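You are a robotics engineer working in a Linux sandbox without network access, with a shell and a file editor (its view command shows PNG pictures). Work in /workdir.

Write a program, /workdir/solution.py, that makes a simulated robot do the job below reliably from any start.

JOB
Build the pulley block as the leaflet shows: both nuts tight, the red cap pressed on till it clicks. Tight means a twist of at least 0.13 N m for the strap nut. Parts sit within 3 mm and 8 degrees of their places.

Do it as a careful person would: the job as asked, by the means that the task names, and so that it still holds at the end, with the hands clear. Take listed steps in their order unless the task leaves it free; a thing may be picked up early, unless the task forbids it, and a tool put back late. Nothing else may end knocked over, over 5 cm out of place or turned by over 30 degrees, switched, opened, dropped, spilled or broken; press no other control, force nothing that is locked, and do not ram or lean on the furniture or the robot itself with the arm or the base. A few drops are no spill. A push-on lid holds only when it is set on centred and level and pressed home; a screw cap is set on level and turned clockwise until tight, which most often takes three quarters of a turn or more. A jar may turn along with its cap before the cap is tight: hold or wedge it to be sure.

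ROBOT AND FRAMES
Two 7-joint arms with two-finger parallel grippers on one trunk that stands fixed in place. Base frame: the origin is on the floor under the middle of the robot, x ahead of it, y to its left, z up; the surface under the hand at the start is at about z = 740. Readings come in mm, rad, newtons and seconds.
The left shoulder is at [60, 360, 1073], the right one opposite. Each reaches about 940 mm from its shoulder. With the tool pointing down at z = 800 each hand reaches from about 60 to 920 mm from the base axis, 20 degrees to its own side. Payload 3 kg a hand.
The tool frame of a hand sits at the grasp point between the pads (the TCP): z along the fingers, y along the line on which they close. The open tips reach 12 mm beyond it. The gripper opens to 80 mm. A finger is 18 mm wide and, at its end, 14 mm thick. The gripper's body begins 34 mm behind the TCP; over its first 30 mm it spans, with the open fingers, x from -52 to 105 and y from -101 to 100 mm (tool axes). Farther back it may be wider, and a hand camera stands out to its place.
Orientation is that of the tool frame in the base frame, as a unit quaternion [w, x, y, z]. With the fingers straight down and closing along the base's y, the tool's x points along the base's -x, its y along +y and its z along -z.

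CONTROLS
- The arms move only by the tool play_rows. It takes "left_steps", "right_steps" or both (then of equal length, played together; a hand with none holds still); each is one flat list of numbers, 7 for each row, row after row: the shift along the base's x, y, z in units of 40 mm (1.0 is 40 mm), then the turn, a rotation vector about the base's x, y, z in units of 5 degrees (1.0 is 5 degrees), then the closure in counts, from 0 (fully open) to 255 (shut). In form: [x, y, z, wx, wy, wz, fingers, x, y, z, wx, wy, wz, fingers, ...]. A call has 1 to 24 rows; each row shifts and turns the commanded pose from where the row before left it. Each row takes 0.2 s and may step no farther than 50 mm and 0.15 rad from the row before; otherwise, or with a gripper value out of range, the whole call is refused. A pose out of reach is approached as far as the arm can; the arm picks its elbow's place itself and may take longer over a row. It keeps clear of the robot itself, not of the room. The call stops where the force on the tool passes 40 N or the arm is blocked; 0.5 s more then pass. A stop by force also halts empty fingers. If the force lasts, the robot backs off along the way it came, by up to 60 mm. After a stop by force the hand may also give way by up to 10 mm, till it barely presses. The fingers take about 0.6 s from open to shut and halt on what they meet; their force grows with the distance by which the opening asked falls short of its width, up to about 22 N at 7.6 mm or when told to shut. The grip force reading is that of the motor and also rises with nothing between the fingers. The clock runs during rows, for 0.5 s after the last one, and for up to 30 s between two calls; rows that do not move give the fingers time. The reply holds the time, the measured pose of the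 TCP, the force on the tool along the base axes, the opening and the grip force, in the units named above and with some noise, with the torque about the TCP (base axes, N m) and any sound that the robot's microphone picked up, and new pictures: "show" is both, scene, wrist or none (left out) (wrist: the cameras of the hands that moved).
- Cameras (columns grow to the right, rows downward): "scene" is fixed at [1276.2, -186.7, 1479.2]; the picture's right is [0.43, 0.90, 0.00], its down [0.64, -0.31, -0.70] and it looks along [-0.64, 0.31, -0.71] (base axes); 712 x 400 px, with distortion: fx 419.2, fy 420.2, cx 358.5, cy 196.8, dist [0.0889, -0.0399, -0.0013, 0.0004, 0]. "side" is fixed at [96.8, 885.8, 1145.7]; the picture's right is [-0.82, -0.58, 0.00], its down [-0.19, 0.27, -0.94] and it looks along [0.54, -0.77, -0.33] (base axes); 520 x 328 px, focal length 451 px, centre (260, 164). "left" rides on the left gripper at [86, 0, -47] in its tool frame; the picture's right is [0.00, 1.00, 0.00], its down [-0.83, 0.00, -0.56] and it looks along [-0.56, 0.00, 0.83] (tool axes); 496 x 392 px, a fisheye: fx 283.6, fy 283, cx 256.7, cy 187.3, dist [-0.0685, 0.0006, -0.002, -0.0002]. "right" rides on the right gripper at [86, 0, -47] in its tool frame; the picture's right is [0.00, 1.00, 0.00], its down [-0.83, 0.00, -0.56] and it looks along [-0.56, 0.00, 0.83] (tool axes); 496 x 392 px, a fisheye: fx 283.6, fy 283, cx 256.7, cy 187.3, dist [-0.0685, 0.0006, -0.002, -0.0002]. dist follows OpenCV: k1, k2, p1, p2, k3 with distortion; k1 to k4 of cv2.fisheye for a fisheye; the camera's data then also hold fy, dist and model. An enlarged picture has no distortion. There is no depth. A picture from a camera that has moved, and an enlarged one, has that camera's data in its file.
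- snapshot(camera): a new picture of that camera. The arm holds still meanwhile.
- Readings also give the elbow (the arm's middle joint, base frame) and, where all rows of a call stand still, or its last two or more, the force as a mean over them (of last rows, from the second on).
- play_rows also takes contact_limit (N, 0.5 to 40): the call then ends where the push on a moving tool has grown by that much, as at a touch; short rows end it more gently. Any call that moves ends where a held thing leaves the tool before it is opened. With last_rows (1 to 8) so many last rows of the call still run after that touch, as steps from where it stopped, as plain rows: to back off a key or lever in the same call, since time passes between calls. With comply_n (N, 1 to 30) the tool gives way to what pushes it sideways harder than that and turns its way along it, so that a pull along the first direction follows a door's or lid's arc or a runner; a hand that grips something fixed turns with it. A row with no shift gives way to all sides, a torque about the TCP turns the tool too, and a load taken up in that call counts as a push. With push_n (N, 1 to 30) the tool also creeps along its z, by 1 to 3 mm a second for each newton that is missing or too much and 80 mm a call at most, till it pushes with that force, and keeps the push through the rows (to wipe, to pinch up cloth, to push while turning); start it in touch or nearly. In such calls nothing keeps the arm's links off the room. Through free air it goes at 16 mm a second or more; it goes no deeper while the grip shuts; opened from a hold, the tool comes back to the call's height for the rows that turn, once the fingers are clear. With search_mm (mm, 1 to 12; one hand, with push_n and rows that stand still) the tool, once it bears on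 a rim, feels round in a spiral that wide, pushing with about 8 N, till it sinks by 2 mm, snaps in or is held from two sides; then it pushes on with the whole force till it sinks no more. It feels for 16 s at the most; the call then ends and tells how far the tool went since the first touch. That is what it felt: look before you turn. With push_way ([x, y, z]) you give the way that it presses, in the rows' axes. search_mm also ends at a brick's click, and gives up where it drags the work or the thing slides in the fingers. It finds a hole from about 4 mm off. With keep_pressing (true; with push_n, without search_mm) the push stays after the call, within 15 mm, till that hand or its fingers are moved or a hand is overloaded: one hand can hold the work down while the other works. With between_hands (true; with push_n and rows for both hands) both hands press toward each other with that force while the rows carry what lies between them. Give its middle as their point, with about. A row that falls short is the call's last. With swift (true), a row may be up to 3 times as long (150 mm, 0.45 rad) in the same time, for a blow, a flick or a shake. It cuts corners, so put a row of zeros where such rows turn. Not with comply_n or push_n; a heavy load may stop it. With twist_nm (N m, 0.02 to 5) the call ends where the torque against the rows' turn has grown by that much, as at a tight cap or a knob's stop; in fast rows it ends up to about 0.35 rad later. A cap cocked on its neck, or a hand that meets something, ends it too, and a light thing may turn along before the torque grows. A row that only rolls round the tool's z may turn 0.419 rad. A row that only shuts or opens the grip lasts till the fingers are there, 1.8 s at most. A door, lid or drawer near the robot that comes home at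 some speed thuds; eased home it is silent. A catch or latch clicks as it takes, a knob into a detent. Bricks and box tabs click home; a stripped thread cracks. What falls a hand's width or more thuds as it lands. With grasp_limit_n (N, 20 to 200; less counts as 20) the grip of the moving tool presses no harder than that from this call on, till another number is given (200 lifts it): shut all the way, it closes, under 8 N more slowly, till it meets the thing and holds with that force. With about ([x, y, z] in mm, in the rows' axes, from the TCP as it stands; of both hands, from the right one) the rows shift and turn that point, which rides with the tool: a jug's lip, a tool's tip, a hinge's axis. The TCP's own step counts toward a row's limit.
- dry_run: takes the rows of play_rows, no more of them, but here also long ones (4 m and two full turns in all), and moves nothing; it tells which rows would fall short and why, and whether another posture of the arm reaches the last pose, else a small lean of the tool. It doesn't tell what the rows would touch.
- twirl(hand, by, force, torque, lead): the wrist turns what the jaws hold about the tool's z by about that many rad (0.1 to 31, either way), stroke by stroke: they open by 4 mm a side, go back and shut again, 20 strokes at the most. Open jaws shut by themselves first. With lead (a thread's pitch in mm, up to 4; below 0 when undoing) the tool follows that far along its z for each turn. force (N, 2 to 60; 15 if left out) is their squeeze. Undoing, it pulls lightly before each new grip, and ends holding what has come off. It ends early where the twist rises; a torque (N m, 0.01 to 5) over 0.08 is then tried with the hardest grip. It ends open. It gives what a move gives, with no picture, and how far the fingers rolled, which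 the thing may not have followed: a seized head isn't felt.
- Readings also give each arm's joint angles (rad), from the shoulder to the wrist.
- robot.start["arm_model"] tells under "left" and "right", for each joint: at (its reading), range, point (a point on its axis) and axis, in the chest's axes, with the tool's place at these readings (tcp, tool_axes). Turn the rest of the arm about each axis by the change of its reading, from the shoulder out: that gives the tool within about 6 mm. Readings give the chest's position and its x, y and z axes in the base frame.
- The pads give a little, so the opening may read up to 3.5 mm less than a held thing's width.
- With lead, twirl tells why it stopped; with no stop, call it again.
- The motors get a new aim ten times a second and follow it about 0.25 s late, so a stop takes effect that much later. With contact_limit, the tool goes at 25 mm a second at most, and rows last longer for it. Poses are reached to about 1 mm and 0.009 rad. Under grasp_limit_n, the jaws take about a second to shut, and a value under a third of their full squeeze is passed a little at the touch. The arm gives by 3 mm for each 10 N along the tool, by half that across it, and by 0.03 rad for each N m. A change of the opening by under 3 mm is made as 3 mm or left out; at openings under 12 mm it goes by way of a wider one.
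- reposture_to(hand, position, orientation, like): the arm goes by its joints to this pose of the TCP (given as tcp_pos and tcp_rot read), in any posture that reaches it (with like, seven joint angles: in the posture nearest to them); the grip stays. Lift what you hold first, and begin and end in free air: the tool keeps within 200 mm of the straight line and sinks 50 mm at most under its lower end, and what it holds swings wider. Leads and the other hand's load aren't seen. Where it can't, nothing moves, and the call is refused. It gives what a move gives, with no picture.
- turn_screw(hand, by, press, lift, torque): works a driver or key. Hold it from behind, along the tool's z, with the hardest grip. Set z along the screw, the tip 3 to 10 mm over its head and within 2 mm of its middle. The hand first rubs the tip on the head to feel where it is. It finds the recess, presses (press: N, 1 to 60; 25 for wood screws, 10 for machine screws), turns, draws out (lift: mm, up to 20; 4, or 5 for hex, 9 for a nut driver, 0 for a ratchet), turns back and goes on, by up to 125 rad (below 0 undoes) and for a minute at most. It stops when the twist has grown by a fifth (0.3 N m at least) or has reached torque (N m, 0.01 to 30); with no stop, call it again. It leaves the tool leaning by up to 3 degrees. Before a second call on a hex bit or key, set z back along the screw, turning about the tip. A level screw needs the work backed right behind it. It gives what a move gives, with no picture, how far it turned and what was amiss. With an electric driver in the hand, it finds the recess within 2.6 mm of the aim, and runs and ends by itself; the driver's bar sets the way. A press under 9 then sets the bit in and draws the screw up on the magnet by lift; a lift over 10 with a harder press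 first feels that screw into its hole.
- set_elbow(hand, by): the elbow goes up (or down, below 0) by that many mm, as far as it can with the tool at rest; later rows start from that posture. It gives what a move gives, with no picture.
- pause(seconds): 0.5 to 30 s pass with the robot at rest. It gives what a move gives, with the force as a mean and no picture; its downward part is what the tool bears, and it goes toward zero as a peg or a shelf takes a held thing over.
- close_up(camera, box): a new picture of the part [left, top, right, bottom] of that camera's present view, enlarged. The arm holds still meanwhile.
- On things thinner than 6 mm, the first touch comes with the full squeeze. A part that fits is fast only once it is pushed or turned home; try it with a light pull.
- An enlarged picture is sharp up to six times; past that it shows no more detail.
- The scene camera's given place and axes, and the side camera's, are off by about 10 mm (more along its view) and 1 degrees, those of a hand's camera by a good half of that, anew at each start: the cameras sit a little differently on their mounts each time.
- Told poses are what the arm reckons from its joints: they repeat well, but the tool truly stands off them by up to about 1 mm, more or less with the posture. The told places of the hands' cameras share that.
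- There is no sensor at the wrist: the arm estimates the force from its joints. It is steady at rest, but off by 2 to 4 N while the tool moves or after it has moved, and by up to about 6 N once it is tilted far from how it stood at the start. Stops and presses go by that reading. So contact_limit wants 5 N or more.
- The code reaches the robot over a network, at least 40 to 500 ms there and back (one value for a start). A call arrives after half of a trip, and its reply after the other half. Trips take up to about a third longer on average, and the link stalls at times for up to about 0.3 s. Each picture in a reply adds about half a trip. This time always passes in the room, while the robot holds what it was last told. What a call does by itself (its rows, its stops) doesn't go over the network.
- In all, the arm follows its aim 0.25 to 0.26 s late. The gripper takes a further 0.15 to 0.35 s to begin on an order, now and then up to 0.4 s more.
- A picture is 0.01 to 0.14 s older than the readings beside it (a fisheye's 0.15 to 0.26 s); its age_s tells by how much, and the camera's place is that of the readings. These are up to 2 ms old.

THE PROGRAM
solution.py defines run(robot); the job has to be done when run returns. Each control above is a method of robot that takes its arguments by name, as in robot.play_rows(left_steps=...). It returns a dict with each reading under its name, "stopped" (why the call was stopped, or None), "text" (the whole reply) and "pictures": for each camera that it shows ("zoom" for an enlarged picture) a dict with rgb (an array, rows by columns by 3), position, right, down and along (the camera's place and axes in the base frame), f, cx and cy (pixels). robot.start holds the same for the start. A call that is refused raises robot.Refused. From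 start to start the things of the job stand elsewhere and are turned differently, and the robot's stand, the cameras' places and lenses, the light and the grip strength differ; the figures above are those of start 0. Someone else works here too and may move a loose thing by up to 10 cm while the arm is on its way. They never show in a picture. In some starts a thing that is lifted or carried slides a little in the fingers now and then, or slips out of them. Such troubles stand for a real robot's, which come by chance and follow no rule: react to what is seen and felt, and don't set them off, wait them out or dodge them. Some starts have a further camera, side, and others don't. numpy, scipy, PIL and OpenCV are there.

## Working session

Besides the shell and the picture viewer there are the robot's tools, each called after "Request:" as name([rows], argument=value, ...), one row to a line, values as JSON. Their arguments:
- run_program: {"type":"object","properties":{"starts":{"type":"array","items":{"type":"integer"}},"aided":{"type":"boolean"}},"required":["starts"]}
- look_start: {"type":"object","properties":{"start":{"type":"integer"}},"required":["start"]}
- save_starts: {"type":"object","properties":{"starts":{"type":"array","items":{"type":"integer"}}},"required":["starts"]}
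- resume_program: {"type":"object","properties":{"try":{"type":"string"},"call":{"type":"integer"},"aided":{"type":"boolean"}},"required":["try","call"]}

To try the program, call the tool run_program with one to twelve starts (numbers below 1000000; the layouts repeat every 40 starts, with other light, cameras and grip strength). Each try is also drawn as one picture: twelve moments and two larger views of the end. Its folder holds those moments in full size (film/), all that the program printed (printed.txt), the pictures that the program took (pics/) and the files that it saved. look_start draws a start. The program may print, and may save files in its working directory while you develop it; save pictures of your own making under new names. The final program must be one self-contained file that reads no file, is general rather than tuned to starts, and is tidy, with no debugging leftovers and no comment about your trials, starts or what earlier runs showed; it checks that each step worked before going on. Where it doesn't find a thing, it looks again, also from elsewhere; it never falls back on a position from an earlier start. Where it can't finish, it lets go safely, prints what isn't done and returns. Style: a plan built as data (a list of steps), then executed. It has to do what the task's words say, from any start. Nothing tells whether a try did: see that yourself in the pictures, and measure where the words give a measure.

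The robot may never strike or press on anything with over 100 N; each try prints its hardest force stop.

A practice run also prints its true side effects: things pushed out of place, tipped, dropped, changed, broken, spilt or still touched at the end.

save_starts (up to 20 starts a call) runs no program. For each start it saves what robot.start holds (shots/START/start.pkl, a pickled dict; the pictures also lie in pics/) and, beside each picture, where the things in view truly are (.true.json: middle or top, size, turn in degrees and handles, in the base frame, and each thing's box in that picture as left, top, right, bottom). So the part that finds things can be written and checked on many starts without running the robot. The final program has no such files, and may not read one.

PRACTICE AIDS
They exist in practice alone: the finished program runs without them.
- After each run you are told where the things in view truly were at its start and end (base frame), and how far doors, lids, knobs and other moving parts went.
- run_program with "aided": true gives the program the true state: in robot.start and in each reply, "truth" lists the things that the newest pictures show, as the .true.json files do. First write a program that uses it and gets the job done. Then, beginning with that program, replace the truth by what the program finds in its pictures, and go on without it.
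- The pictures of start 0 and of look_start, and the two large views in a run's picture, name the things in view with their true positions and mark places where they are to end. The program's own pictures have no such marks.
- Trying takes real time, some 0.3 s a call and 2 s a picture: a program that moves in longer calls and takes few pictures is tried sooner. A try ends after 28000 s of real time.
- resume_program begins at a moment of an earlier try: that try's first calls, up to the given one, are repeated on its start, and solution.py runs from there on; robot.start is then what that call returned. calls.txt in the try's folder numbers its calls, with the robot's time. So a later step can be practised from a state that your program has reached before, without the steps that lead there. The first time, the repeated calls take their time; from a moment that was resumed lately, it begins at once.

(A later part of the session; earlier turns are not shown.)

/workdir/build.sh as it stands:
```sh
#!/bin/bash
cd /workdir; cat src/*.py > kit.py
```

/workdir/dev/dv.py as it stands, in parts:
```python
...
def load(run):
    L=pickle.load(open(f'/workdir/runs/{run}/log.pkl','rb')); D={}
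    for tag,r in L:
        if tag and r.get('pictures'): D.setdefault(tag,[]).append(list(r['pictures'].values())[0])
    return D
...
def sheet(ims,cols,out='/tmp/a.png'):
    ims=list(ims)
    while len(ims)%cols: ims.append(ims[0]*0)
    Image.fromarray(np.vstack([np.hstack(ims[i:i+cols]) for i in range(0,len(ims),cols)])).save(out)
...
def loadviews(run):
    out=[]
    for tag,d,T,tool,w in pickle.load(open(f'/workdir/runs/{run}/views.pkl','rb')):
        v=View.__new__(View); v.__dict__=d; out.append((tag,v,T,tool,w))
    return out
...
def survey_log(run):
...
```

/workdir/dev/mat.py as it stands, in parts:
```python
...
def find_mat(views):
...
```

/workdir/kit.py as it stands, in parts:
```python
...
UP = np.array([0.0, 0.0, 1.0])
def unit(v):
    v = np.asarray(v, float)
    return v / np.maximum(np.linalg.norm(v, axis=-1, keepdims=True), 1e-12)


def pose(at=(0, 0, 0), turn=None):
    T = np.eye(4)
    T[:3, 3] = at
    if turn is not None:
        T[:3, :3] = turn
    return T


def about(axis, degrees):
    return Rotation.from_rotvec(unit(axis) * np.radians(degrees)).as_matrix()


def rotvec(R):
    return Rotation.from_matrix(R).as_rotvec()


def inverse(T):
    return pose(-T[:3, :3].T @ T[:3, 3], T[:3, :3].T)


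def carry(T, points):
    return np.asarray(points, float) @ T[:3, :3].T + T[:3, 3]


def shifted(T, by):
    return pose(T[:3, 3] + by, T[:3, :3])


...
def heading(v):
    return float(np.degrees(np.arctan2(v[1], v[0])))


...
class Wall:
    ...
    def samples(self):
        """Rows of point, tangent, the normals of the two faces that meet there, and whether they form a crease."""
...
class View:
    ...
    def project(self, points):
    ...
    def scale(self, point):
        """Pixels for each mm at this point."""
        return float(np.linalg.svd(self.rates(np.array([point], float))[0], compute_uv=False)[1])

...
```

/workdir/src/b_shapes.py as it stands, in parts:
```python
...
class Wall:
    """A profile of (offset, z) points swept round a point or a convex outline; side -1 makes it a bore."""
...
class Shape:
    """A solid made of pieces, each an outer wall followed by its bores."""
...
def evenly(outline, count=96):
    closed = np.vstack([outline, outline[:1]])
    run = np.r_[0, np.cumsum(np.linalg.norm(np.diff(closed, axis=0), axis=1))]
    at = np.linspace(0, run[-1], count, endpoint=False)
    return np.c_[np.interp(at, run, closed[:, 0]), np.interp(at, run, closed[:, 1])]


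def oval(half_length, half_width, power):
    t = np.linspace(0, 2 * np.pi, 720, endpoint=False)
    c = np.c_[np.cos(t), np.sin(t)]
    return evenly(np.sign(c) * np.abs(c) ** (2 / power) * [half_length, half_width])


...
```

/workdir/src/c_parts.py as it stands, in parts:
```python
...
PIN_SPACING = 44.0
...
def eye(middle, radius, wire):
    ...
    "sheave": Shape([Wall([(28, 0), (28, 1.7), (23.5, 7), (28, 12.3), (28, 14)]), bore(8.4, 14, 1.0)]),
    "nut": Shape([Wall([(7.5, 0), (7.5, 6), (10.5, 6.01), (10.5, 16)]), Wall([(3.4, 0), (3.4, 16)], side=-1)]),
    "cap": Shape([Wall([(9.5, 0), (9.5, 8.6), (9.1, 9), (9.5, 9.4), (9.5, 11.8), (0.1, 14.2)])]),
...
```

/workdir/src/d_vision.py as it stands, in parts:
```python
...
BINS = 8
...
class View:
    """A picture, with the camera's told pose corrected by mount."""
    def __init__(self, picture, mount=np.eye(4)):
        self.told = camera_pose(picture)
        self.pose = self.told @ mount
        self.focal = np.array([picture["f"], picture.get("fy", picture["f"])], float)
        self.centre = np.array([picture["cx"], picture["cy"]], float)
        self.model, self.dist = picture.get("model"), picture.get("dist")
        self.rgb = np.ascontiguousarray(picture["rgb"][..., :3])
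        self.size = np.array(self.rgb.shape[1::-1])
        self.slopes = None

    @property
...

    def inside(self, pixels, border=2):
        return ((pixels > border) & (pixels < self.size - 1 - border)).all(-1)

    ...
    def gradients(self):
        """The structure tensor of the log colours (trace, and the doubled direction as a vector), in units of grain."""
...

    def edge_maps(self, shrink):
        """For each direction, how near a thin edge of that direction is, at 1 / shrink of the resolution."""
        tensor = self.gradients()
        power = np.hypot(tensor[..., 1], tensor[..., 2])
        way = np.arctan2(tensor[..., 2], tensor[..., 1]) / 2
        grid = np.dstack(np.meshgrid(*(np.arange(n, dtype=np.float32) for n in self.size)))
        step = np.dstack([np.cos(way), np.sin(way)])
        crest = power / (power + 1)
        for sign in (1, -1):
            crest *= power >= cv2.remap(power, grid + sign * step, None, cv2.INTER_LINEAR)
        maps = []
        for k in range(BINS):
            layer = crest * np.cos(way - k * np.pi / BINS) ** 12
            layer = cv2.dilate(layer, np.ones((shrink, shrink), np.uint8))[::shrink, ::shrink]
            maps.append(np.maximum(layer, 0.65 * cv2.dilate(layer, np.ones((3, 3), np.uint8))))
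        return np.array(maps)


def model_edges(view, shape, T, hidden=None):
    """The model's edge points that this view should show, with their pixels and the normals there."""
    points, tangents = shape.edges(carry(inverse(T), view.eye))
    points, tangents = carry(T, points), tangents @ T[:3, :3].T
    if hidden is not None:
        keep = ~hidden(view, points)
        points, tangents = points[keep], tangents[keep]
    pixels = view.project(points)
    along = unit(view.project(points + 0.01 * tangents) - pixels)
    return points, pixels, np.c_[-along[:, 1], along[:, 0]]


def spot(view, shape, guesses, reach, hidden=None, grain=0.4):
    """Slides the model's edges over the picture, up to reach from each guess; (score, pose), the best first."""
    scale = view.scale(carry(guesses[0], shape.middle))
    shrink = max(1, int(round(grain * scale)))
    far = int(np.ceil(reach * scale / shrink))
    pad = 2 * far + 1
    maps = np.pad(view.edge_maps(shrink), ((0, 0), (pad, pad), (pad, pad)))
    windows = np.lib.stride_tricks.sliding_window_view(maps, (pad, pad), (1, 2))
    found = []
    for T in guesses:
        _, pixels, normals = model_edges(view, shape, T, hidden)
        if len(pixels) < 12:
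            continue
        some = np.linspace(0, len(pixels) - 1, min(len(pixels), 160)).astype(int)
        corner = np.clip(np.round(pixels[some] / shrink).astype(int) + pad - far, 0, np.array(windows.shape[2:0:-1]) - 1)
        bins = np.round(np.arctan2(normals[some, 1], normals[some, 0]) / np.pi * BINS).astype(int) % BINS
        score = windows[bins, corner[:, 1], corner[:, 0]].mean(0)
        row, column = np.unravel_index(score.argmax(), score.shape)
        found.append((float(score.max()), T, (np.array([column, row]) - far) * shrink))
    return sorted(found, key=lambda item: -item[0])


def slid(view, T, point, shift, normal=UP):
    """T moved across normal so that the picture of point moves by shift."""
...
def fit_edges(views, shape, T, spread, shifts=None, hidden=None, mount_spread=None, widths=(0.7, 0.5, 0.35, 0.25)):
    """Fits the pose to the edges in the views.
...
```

View /tmp/a.png

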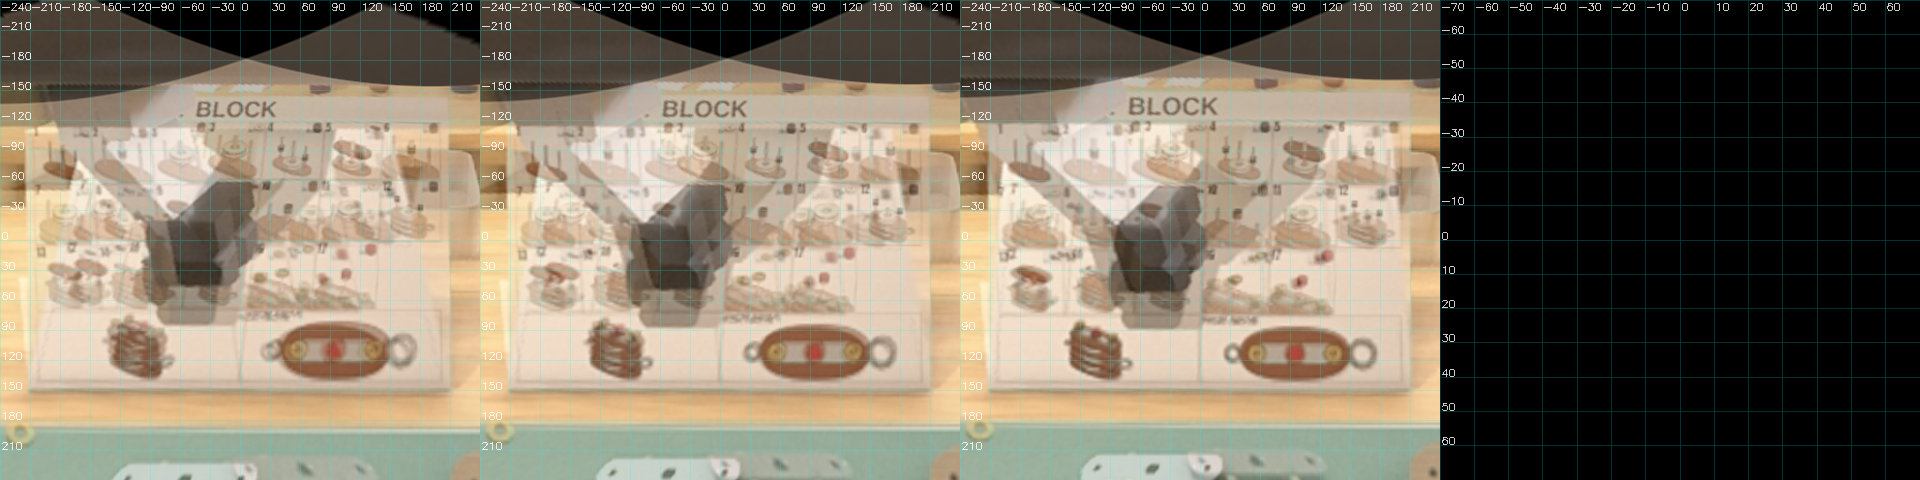

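```bash
cd /workdir; python3 - <<'E'
import re
s=open('src/b_shapes.py').read()
s=s.replace('''def oval(''','''def mirrored(*corners, count=96):
    """The outline whose corners in the first quadrant are given, anticlockwise."""
    half = np.vstack([corners, np.array(corners)[::-1] * [-1, 1]])
    return evenly(np.vstack([half, -half]), count)


def oval(''')
open('src/b_shapes.py','w').write(s)
s=open('src/c_parts.py').read()
s=s.replace('''Wall([(7.5, 0), (7.5, 6), (10.5, 6.01), (10.5, 16)]), Wall([(3.4, 0), (3.4, 16)], side=-1)''','''Wall([(7.5, 0), (7.5, 6.5), (10.6, 6.51), (10.6, 17)]), Wall([(3.2, 0), (3.2, 17)], side=-1)''')
s=s[:s.index('PINS =')]+'''
# The base stands in a jig on a mat. The frame of the mat lies on its top, under the centre pin, with x away from the
# robot. The frame of the base is the same but for its x, which runs along the row of pins to the left.
MAT_TOP, MAT_THICKNESS, MAT_HALF = 749.0, 9.0, np.array([160.0, 350.0])
LEAFLET = pose((200, 0, -MAT_THICKNESS), about((0, 1, 0), 25))
LEAFLET_SIZE = np.array([210.0, 300.0])
PIN_TOP = 95.0
PINS = Shape([Wall([(5, 10.5), (5, 92.5), (3.5, PIN_TOP)])],
             *([Wall([(3, 10.5), (3, 92), (2, 94)], (x, 0))] for x in (PIN_SPACING, -PIN_SPACING)))
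FOOT = Shape([Wall([(-0.6, 3.5), (0, 4.1), (0, 9.9), (-0.6, 10.5)], outline=oval(63, 29.5, 2.56))])
JIG = Shape([Wall([(0, 0), (0, 9)], outline=mirrored((73, 21.5), (49.2, 38.9), count=160)),
             Wall([(0, 0), (0, 9)], outline=mirrored((65.5, 16.7), (45.5, 31.3), count=160), side=-1)])
# Pegs and rests on the mat: x, y, half the length, half the width, height.
RESTS = np.array([(x, 115.5, 3.5, 3.5, 7) for x in (-110, -55, 0)] + [(x, 196, 2, 2, 7) for x in (-103, -41, 21, 83)]
                 + [(25, y, 2, 2, 9) for y in (-105, -165)] + [(85, y, 10, 3, 8) for y in (107, 123)]
                 + [(-49, -138, 18, 4, 4), (-114, -132, 12, 4, 5)] + [(110, y, 15, 3, 8) for y in (-26, 26)]
                 + [(x, y, 22, 4, 8) for x in (-105, 0, 105) for y in (-294, -242)])
'''
open('src/c_parts.py','w').write(s)
s=open('src/d_vision.py').read()
old=s[s.index('    def edge_maps'):s.index('def model_edges')]
new='''    def ridges(self):
        """Thin edges: how sure each is, and the direction across it."""
        tensor = self.gradients()
        power = np.hypot(tensor[..., 1], tensor[..., 2])
        way = np.arctan2(tensor[..., 2], tensor[..., 1]) / 2
        grid = np.dstack(np.meshgrid(*(np.arange(n, dtype=np.float32) for n in self.size)))
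        step = np.dstack([np.cos(way), np.sin(way)])
        sure = power / (power + 1)
        for sign in (1, -1):
            sure *= power >= cv2.remap(power, grid + sign * step, None, cv2.INTER_LINEAR)
        return sure, way

    def edge_maps(self, shrink):
        """For each direction, how near an edge of that direction is (0 to 255), at 1 / shrink of the resolution."""
        if self.layers is None:
            sure, way = self.ridges()
            self.layers = [(255 * sure * np.cos(way - k * np.pi / BINS) ** 12).astype(np.uint8) for k in range(BINS)]
        maps = [cv2.dilate(layer, np.ones((shrink, shrink), np.uint8))[::shrink, ::shrink] for layer in self.layers]
        return np.array([np.maximum(layer, cv2.dilate(layer, np.ones((3, 3), np.uint8)) // 3 * 2) for layer in maps])


'''
s=s.replace(old,new).replace("self.slopes = None\n","self.slopes = self.layers = None\n")
s=s.replace("score = windows[bins, corner[:, 1], corner[:, 0]].mean(0)","score = windows[bins, corner[:, 1], corner[:, 0]].sum(0, np.uint16) / (255 * len(some))")
s=s.replace('''    def inside(self''','''    def ground(self, pixels, height):
        """Where the rays of these pixels of an enlarged picture meet a level plane."""
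        rays = np.c_[(pixels - self.centre) / self.focal, np.ones(len(pixels))] @ self.pose[:3, :3].T
        return self.eye + rays * (height - self.eye[2]) / np.minimum(rays[:, 2:], -1e-3)

    def inside(self''')
open('src/d_vision.py','w').write(s)
E
./build.sh; sed -i "s/v.__dict__=d;/v.__dict__=d|{'layers':None};/" dev/dv.py
cat > dev/cal2.py <<'E'
from dv import *
import sys,time,glob
from mat import find_mat
STAND=Shape(*PINS.pieces,*FOOT.pieces,*JIG.pieces)
out={}
for f in sorted(glob.glob('/workdir/runs/01[89]_*')):
    run=f.split('/')[-1]; cal,tiles,B,M,L=survey_log(run); s=int(run.split('start')[1])
    S=pickle.load(open(f'/workdir/shots/{s}/start.pkl','rb')); J=find_mat([View(S['pictures'][k]) for k in('left','right')])[1]
    T=J@pose(turn=about(UP,90)); t=time.time(); MM={}
    for side in('left','right'):
        views=[View(l[2]) for l in L if l[0]=='cal' and l[1]==side]
        if side=='left':
            sc,T,sh=spot(views[0],STAND,[T@pose(turn=about(UP,d)) for d in(0,-2,2)],35,grain=1)[0]; T=slid(views[0],T,T[:3,3],sh)
        sp=[spot(v,STAND,[T],10,grain=.8)[0] for v in views]
        F=fit_edges(views,STAND,T,[5,5,5,1,1,2],[x[2] for x in sp],mount_spread=[5,5,5,.7,.7,.7],widths=(1.5,1.5,1,1,.7,.5,.35,.25)); T=F.pose
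        print(s,side[0],np.array([x[0] for x in sp]),F.pose[:3,3],np.degrees(F.pose[:2,2]),'%.1f sup %.2f mis %.2f'%(heading(F.pose[:3,0]),F.support,F.misfit),F.mount[:3,3],'%.1fs'%(time.time()-t))
        MM[side]=(F.mount,F.pose)
    out[run]=MM
pickle.dump(out,open('/workdir/dev/cals.pkl','wb'))
E
sed -i 's/^MAT=.*/MAT=np.array([-MAT_HALF,MAT_HALF])/' dev/mat.py; OMP_NUM_THREADS=1 ./py dev/cal2.py
```

```text
0 l [0.55 0.42 0.37 0.43 0.42 0.41] [715.7  100.16 748.74] [-0.11  0.04] 90.1 sup 0.63 mis 0.92 [-0.13 -3.09  5.59] 2.4s
0 r [0.7  0.63 0.57 0.58 0.5  0.64] [714.16 101.3  749.26] [-0.    0.05] 90.2 sup 0.65 mis 0.78 [ 4.69  2.12 -0.42] 4.7s
3 l [0.54 0.51 0.36 0.43 0.55 0.61] [614.66  50.79 749.68] [ 0.03 -0.24] 89.9 sup 0.66 mis 0.48 [-3.52  3.09 -6.85] 2.3s
3 r [0.66 0.62 0.62 0.57 0.51 0.66] [615.16  50.05 749.55] [ 0.11 -0.03] 89.9 sup 0.67 mis 0.52 [-3.25  4.   -0.25] 4.6s
1 l [0.55 0.55 0.5  0.43 0.36 0.42] [665.58 -49.98 748.72] [-0.12  0.01] 90.0 sup 0.63 mis 0.29 [-6.03 -4.67  5.17] 2.3s
1 r [0.43 0.31 0.29 0.29 0.41 0.35] [668.4 -54.3 745.3] [-0.61  0.63] 89.6 sup 0.27 mis 0.48 [-1.74 -6.07  1.3 ] 4.7s
11 l [0.48 0.41 0.37 0.37 0.41 0.56] [764.78 100.12 749.57] [-0.05 -0.09] 90.0 sup 0.61 mis 0.46 [ 4.74 -0.47  2.77] 2.3s
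11 r [0.49 0.42 0.37 0.45 0.43 0.56] [765.14  99.94 749.85] [-0.03 -0.02] 89.9 sup 0.62 mis 0.45 [-2.46  0.27  5.62] 4.5s
12 l [0.64 0.59 0.51 0.64 0.64 0.65] [714.29  50.62 748.45] [ 0.13 -0.06] 90.0 sup 0.66 mis 0.45 [-1.52  0.41 -2.28] 2.3s
12 r [0.56 0.57 0.56 0.53 0.49 0.54] [714.85  50.35 749.57] [0.03 0.08] 89.9 sup 0.61 mis 0.47 [3.79 1.97 1.43] 4.4s
16 l [0.52 0.47 0.45 0.37 0.38 0.45] [614.69  99.99 749.99] [ 0.03 -0.07] 89.9 sup 0.63 mis 0.58 [-2.51 -7.42  7.96] 2.2s
16 r [0.66 0.59 0.58 0.58 0.53 0.65] [614.16 100.63 749.03] [0.03 0.06] 90.0 sup 0.66 mis 0.38 [-0.56  5.79  0.01] 4.4s
22 l [0.61 0.54 0.39 0.52 0.43 0.59] [665.11 -49.94 748.12] [-0.08 -0.06] 90.1 sup 0.60 mis 0.65 [-3.33  3.28  1.57] 2.3s
22 r [0.57 0.53 0.52 0.56 0.5  0.59] [664.98 -48.72 749.67] [-0.18  0.06] 90.0 sup 0.64 mis 0.47 [ 5.52 -2.25  2.93] 4.5s
23 l [0.5  0.45 0.47 0.39 0.34 0.32] [565.48 -49.16 751.33] [0.39 0.1 ] 88.9 sup 0.45 mis 1.31 [-2.1   1.39  8.06] 2.3s
23 r [0.51 0.43 0.38 0.47 0.43 0.49] [565.02 -50.17 750.09] [-0.05  0.1 ] 90.2 sup 0.67 mis 0.28 [ 2.8   1.69 -8.67] 4.5s
26 l [0.62 0.61 0.48 0.59 0.56 0.67] [614.88  49.69 749.54] [-0.08 -0.12] 90.0 sup 0.65 mis 0.35 [ 0.55  1.78 -0.47] 2.0s
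26 r [0.58 0.49 0.46 0.5  0.4  0.52] [615.04  50.08 748.82] [-0.02  0.05] 90.0 sup 0.62 mis 0.38 [-7.17 -5.49  3.21] 4.2s
30 l [0.56 0.52 0.46 0.53 0.37 0.42] [714.61  50.9  747.44] [0.04 0.01] 90.3 sup 0.64 mis 0.84 [-4.66 -3.01  8.74] 2.2s
30 r [0.63 0.55 0.44 0.5  0.51 0.61] [715.22  50.19 748.58] [0.01 0.08] 90.0 sup 0.63 mis 0.39 [ 1.6   0.27 -3.5 ] 4.3s
31 l [0.46 0.44 0.41 0.36 0.38 0.43] [665.    51.25 748.84] [-0.1  -0.12] 90.0 sup 0.61 mis 0.30 [-6.9  -2.06  9.86] 2.2s
31 r [0.58 0.59 0.49 0.44 0.52 0.56] [664.54  50.8  749.33] [-0.02  0.1 ] 90.1 sup 0.64 mis 0.88 [-1.65  1.45 -4.83] 4.5s
4 l [0.61 0.5  0.5  0.59 0.41 0.53] [716.19   0.69 749.43] [-0.18  0.03] 90.2 sup 0.68 mis 0.39 [ 6.24 -0.37 -3.66] 2.3s
4 r [0.66 0.61 0.53 0.64 0.54 0.59] [715.65  -0.4  749.54] [-0.2   0.07] 90.0 sup 0.65 mis 0.59 [-1.16 -3.74 -1.31] 4.6s
6 l [0.63 0.51 0.41 0.62 0.4  0.53] [714.95  50.5  748.77] [-0.03 -0.13] 90.1 sup 0.64 mis 0.27 [ 4.87 -1.85 -2.07] 2.2s
6 r [0.36 0.31 0.29 0.32 0.34 0.37] [717.43  47.2  743.29] [-0.77  0.57] 89.8 sup 0.27 mis 0.51 [-0.62 -5.83 -0.04] 4.4s
8 l [0.63 0.59 0.48 0.48 0.51 0.67] [614.48  51.31 749.71] [ 0.01 -0.19] 90.1 sup 0.63 mis 0.50 [ 1.98 -0.4  -0.62] 2.4s
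8 r [0.59 0.53 0.43 0.46 0.44 0.53] [614.32  50.66 748.66] [0.01 0.01] 90.1 sup 0.64 mis 0.61 [ 0.89 -3.62 -3.61] 4.7s
```

```bash
cd /workdir; cat >> src/d_vision.py <<'E'
def fit_mount(views, shape, T, reach):
    """Fits the camera's mount to views of one fixed thing from several sides."""
    middle, seen = carry(T, shape.middle), []
    for view in views:
        sight = unit(middle - view.eye)
        guesses = [shifted(T, depth * sight) for depth in np.arange(-reach, reach + 1, 6)]
        _, guess, shift = spot(view, shape, guesses, reach, grain=1.2)[0]
        seen.append(carry(slid(view, guess, carry(guess, shape.middle), shift, sight), shape.middle) - middle)
    rows = np.vstack([np.c_[np.eye(3), -view.pose[:3, :3]] for view in views] + [0.2 * np.eye(6)[3:]])
    solved = np.linalg.lstsq(rows, np.r_[np.ravel(seen), 0, 0, 0], rcond=None)[0]
    T = shifted(T, solved[:3])
    for view in views:
        view.pose = view.pose @ pose(solved[3:])
    shifts = [spot(view, shape, [T], 4, grain=0.8)[0][2] for view in views]
    return fit_edges(views, shape, T, [5, 5, 5, 1, 1, 2], shifts, mount_spread=[5, 5, 5, 0.7, 0.7, 0.7],
                     widths=(1.5, 1.5, 1, 1, 0.7, 0.5, 0.35, 0.25))


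E
./build.sh; python3 - <<'E'
s=open('/workdir/dev/cal2.py').read()
a=s.index("        if side=='left'"); b=s.index("        MM[side]")
s=s[:a]+'''        F=fit_mount(views,STAND,T,30 if side=='left' else 24); T=F.pose
        print(s,side[0],F.pose[:3,3],'%.1f sup %.2f mis %.2f'%(heading(F.pose[:3,0]),F.support,F.misfit),F.mount[:3,3],np.degrees(rotvec(F.mount[:3,:3])),'%.1fs'%(time.time()-t))
'''+s[b:]
open('/workdir/dev/cal2.py','w').write(s)
E
OMP_NUM_THREADS=1 ./py dev/cal2.py
```

```text
0 l [715.7  100.15 748.73] 90.1 sup 0.63 mis 0.89 [-0.14 -3.11  5.59] [ 0.38 -0.36  0.17] 3.3s
0 r [714.16 101.3  749.26] 90.2 sup 0.65 mis 0.78 [ 4.7   2.12 -0.42] [ 0.44 -0.07  0.12] 6.5s
3 l [614.66  50.78 749.67] 89.9 sup 0.66 mis 0.48 [-3.53  3.09 -6.85] [-0.12 -0.37  0.24] 3.4s
3 r [615.16  50.05 749.55] 89.9 sup 0.67 mis 0.52 [-3.25  4.   -0.25] [ 0.54  0.71 -0.26] 6.3s
1 l [665.58 -49.99 748.72] 90.0 sup 0.63 mis 0.28 [-6.04 -4.67  5.17] [ 0.42 -0.07  0.15] 3.0s
1 r [665.09 -50.92 748.77] 90.1 sup 0.65 mis 0.46 [  2.98  -9.13 -15.79] [ 0.01 -0.42  0.05] 6.0s
11 l [764.83 100.16 749.5 ] 90.0 sup 0.61 mis 0.43 [ 4.78 -0.53  2.84] [ 1.04  0.37 -0.66] 3.2s
11 r [765.14  99.95 749.85] 89.9 sup 0.62 mis 0.45 [-2.46  0.27  5.62] [ 0.31 -0.29 -0.06] 6.1s
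12 l [714.29  50.62 748.46] 90.0 sup 0.66 mis 0.46 [-1.52  0.41 -2.29] [ 0.71 -0.01  0.24] 3.2s
12 r [714.86  50.35 749.57] 89.9 sup 0.61 mis 0.47 [3.8  1.97 1.43] [ 0.53  0.38 -0.18] 6.2s
16 l [614.66  99.92 750.  ] 89.9 sup 0.64 mis 0.61 [-2.67 -7.6   7.93] [-0.02 -0.05  0.4 ] 3.2s
16 r [614.16 100.63 749.03] 90.0 sup 0.66 mis 0.38 [-0.57  5.79  0.01] [ 0.62  0.06 -0.2 ] 6.3s
22 l [665.11 -49.94 748.12] 90.1 sup 0.61 mis 0.65 [-3.34  3.28  1.57] [ 0.11  0.32 -0.34] 3.0s
22 r [664.98 -48.72 749.68] 90.0 sup 0.64 mis 0.47 [ 5.52 -2.25  2.93] [ 0.16 -0.06 -0.16] 6.0s
23 l [564.53 -50.64 748.63] 90.1 sup 0.62 mis 1.85 [-6.1  -2.18 12.26] [ 0.05 -0.33 -0.26] 3.2s
23 r [565.01 -50.18 750.09] 90.2 sup 0.67 mis 0.29 [ 2.76  1.71 -8.68] [-0.28  0.11 -0.63] 6.2s
26 l [614.88  49.69 749.54] 90.0 sup 0.65 mis 0.35 [ 0.55  1.78 -0.47] [-0.2   0.2  -0.22] 3.2s
26 r [615.04  50.08 748.82] 90.0 sup 0.62 mis 0.38 [-7.17 -5.49  3.21] [0.6  0.49 0.69] 6.3s
30 l [714.64  50.92 747.4 ] 90.3 sup 0.64 mis 0.80 [-4.66 -3.04  8.79] [-0.34  0.    0.72] 3.2s
30 r [715.22  50.19 748.59] 90.0 sup 0.63 mis 0.40 [ 1.6   0.28 -3.5 ] [ 0.57  0.47 -0.05] 6.1s
31 l [665.02  51.01 748.86] 90.2 sup 0.66 mis 0.36 [-7.05 -3.2  10.16] [ 0.19 -0.16 -0.92] 3.0s
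31 r [664.54  50.81 749.33] 90.1 sup 0.64 mis 0.91 [-1.65  1.45 -4.83] [ 0.45 -0.55 -0.19] 5.8s
4 l [716.19   0.69 749.43] 90.2 sup 0.68 mis 0.39 [ 6.25 -0.37 -3.67] [ 1.05 -0.65  0.06] 3.1s
4 r [715.66  -0.41 749.55] 90.0 sup 0.65 mis 0.60 [-1.16 -3.74 -1.32] [ 0.13  0.07 -0.49] 6.0s
6 l [714.95  50.5  748.76] 90.1 sup 0.64 mis 0.26 [ 4.87 -1.86 -2.06] [ 0.13  0.35 -0.39] 3.3s
6 r [714.64  50.57 749.  ] 90.0 sup 0.65 mis 0.31 [  4.77  -5.72 -17.32] [ 0.13 -0.04  0.4 ] 6.4s
8 l [614.48  51.31 749.71] 90.1 sup 0.63 mis 0.50 [ 1.98 -0.4  -0.62] [ 0.52 -0.05  0.13] 3.3s
8 r [614.32  50.67 748.65] 90.1 sup 0.64 mis 0.63 [ 0.89 -3.63 -3.6 ] [ 0.54 -0.25  0.57] 6.3s
```

```bash
cd /workdir; cat >> dev/dv.py <<'E'
def survey_data(run):
    C=pickle.load(open('/workdir/dev/cals.pkl','rb'))[run]
    L=pickle.load(open(f'/workdir/runs/{run}/log.pkl','rb'))
    tiles=[]
    for l in L:
        if l[0]=='tile': v=View(l[2],C[l[1]][0]); v.side=l[1]; v.tool=l[3]; tiles.append(v)
    a,b=C['left'][1],C['right'][1]
    mat=pose([*(a[:2,3]+b[:2,3])/2,749],about(UP,(heading(a[:3,0])+heading(b[:3,0]))/2-90))
    return tiles,mat
E
cat > /tmp/m.py <<'E'
from dv import *
import sys,time
def seeds(v,mat):
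    sure,way=v.ridges(); 
    c=cv2.GaussianBlur(np.log(v.rgb.astype(np.float32)+10),(0,0),1.0); green=cv2.erode((c[...,1]-c[...,0]>0.1).astype(np.uint8),np.ones((5,5)))
    mask=np.zeros(sure.shape,np.uint8); B=mat@pose(turn=about(UP,90))
    sc=v.scale(v.ground(v.size[None]/2,749)[0])
    def cover(P):
        px=v.project(P)
        if v.inside(px,-50).any():
            h=cv2.convexHull(np.clip(px,-2000,2000).astype(np.int32)); cv2.fillConvexPoly(mask,h,1); cv2.polylines(mask,[h],True,1,int(3*sc))
    cover(carry(B,JIG.skin))
    for p in PINS.pieces: cover(carry(B,p[0].samples()[:,:3]))
    for x,y,a,b,h in RESTS: cover(carry(mat,list(itertools.product((x-a,x+a),(y-b,y+b),(0,h)))))
    w=np.where(sure>.35,sure,0)*(1-green)*(1-mask)
    t=cv2.GaussianBlur(np.dstack([w,w*np.cos(2*way),w*np.sin(2*way)]).astype(np.float32),(0,0),5*sc)
    r=(t[...,0]-np.hypot(t[...,1],t[...,2]))*sc
    pk=np.argwhere((r>=cv2.dilate(r,np.ones((21,21))))&(r>.02))[:,::-1]
    g=carry(inverse(mat),v.ground(pk,752))
    return [(r[p[1],p[0]],p) for p,q in zip(pk,g) if -215<q[0]<200+(abs(q[1])>215)*100]
ims=[]
for run in sys.argv[1:]:
    tiles,mat=survey_data(run)
    for v in tiles:
        im=v.rgb.copy(); S=seeds(v,mat); im=np.ascontiguousarray(im[::-1,::-1])
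        for r,p in S:
            q=tuple(int(x) for x in v.size-1-p); cv2.circle(im,q,4,(255,0,255),-1); cv2.putText(im,'%d'%(100*r),(q[0]+8,q[1]),0,.9,(255,255,0),2)
        ims.append(cv2.resize(im,(300,300),interpolation=cv2.INTER_AREA))
sheet(ims,6)
E
OMP_NUM_THREADS=1 ./py /tmp/m.py 019_start22 019_start12
```

```text
(no output)
```

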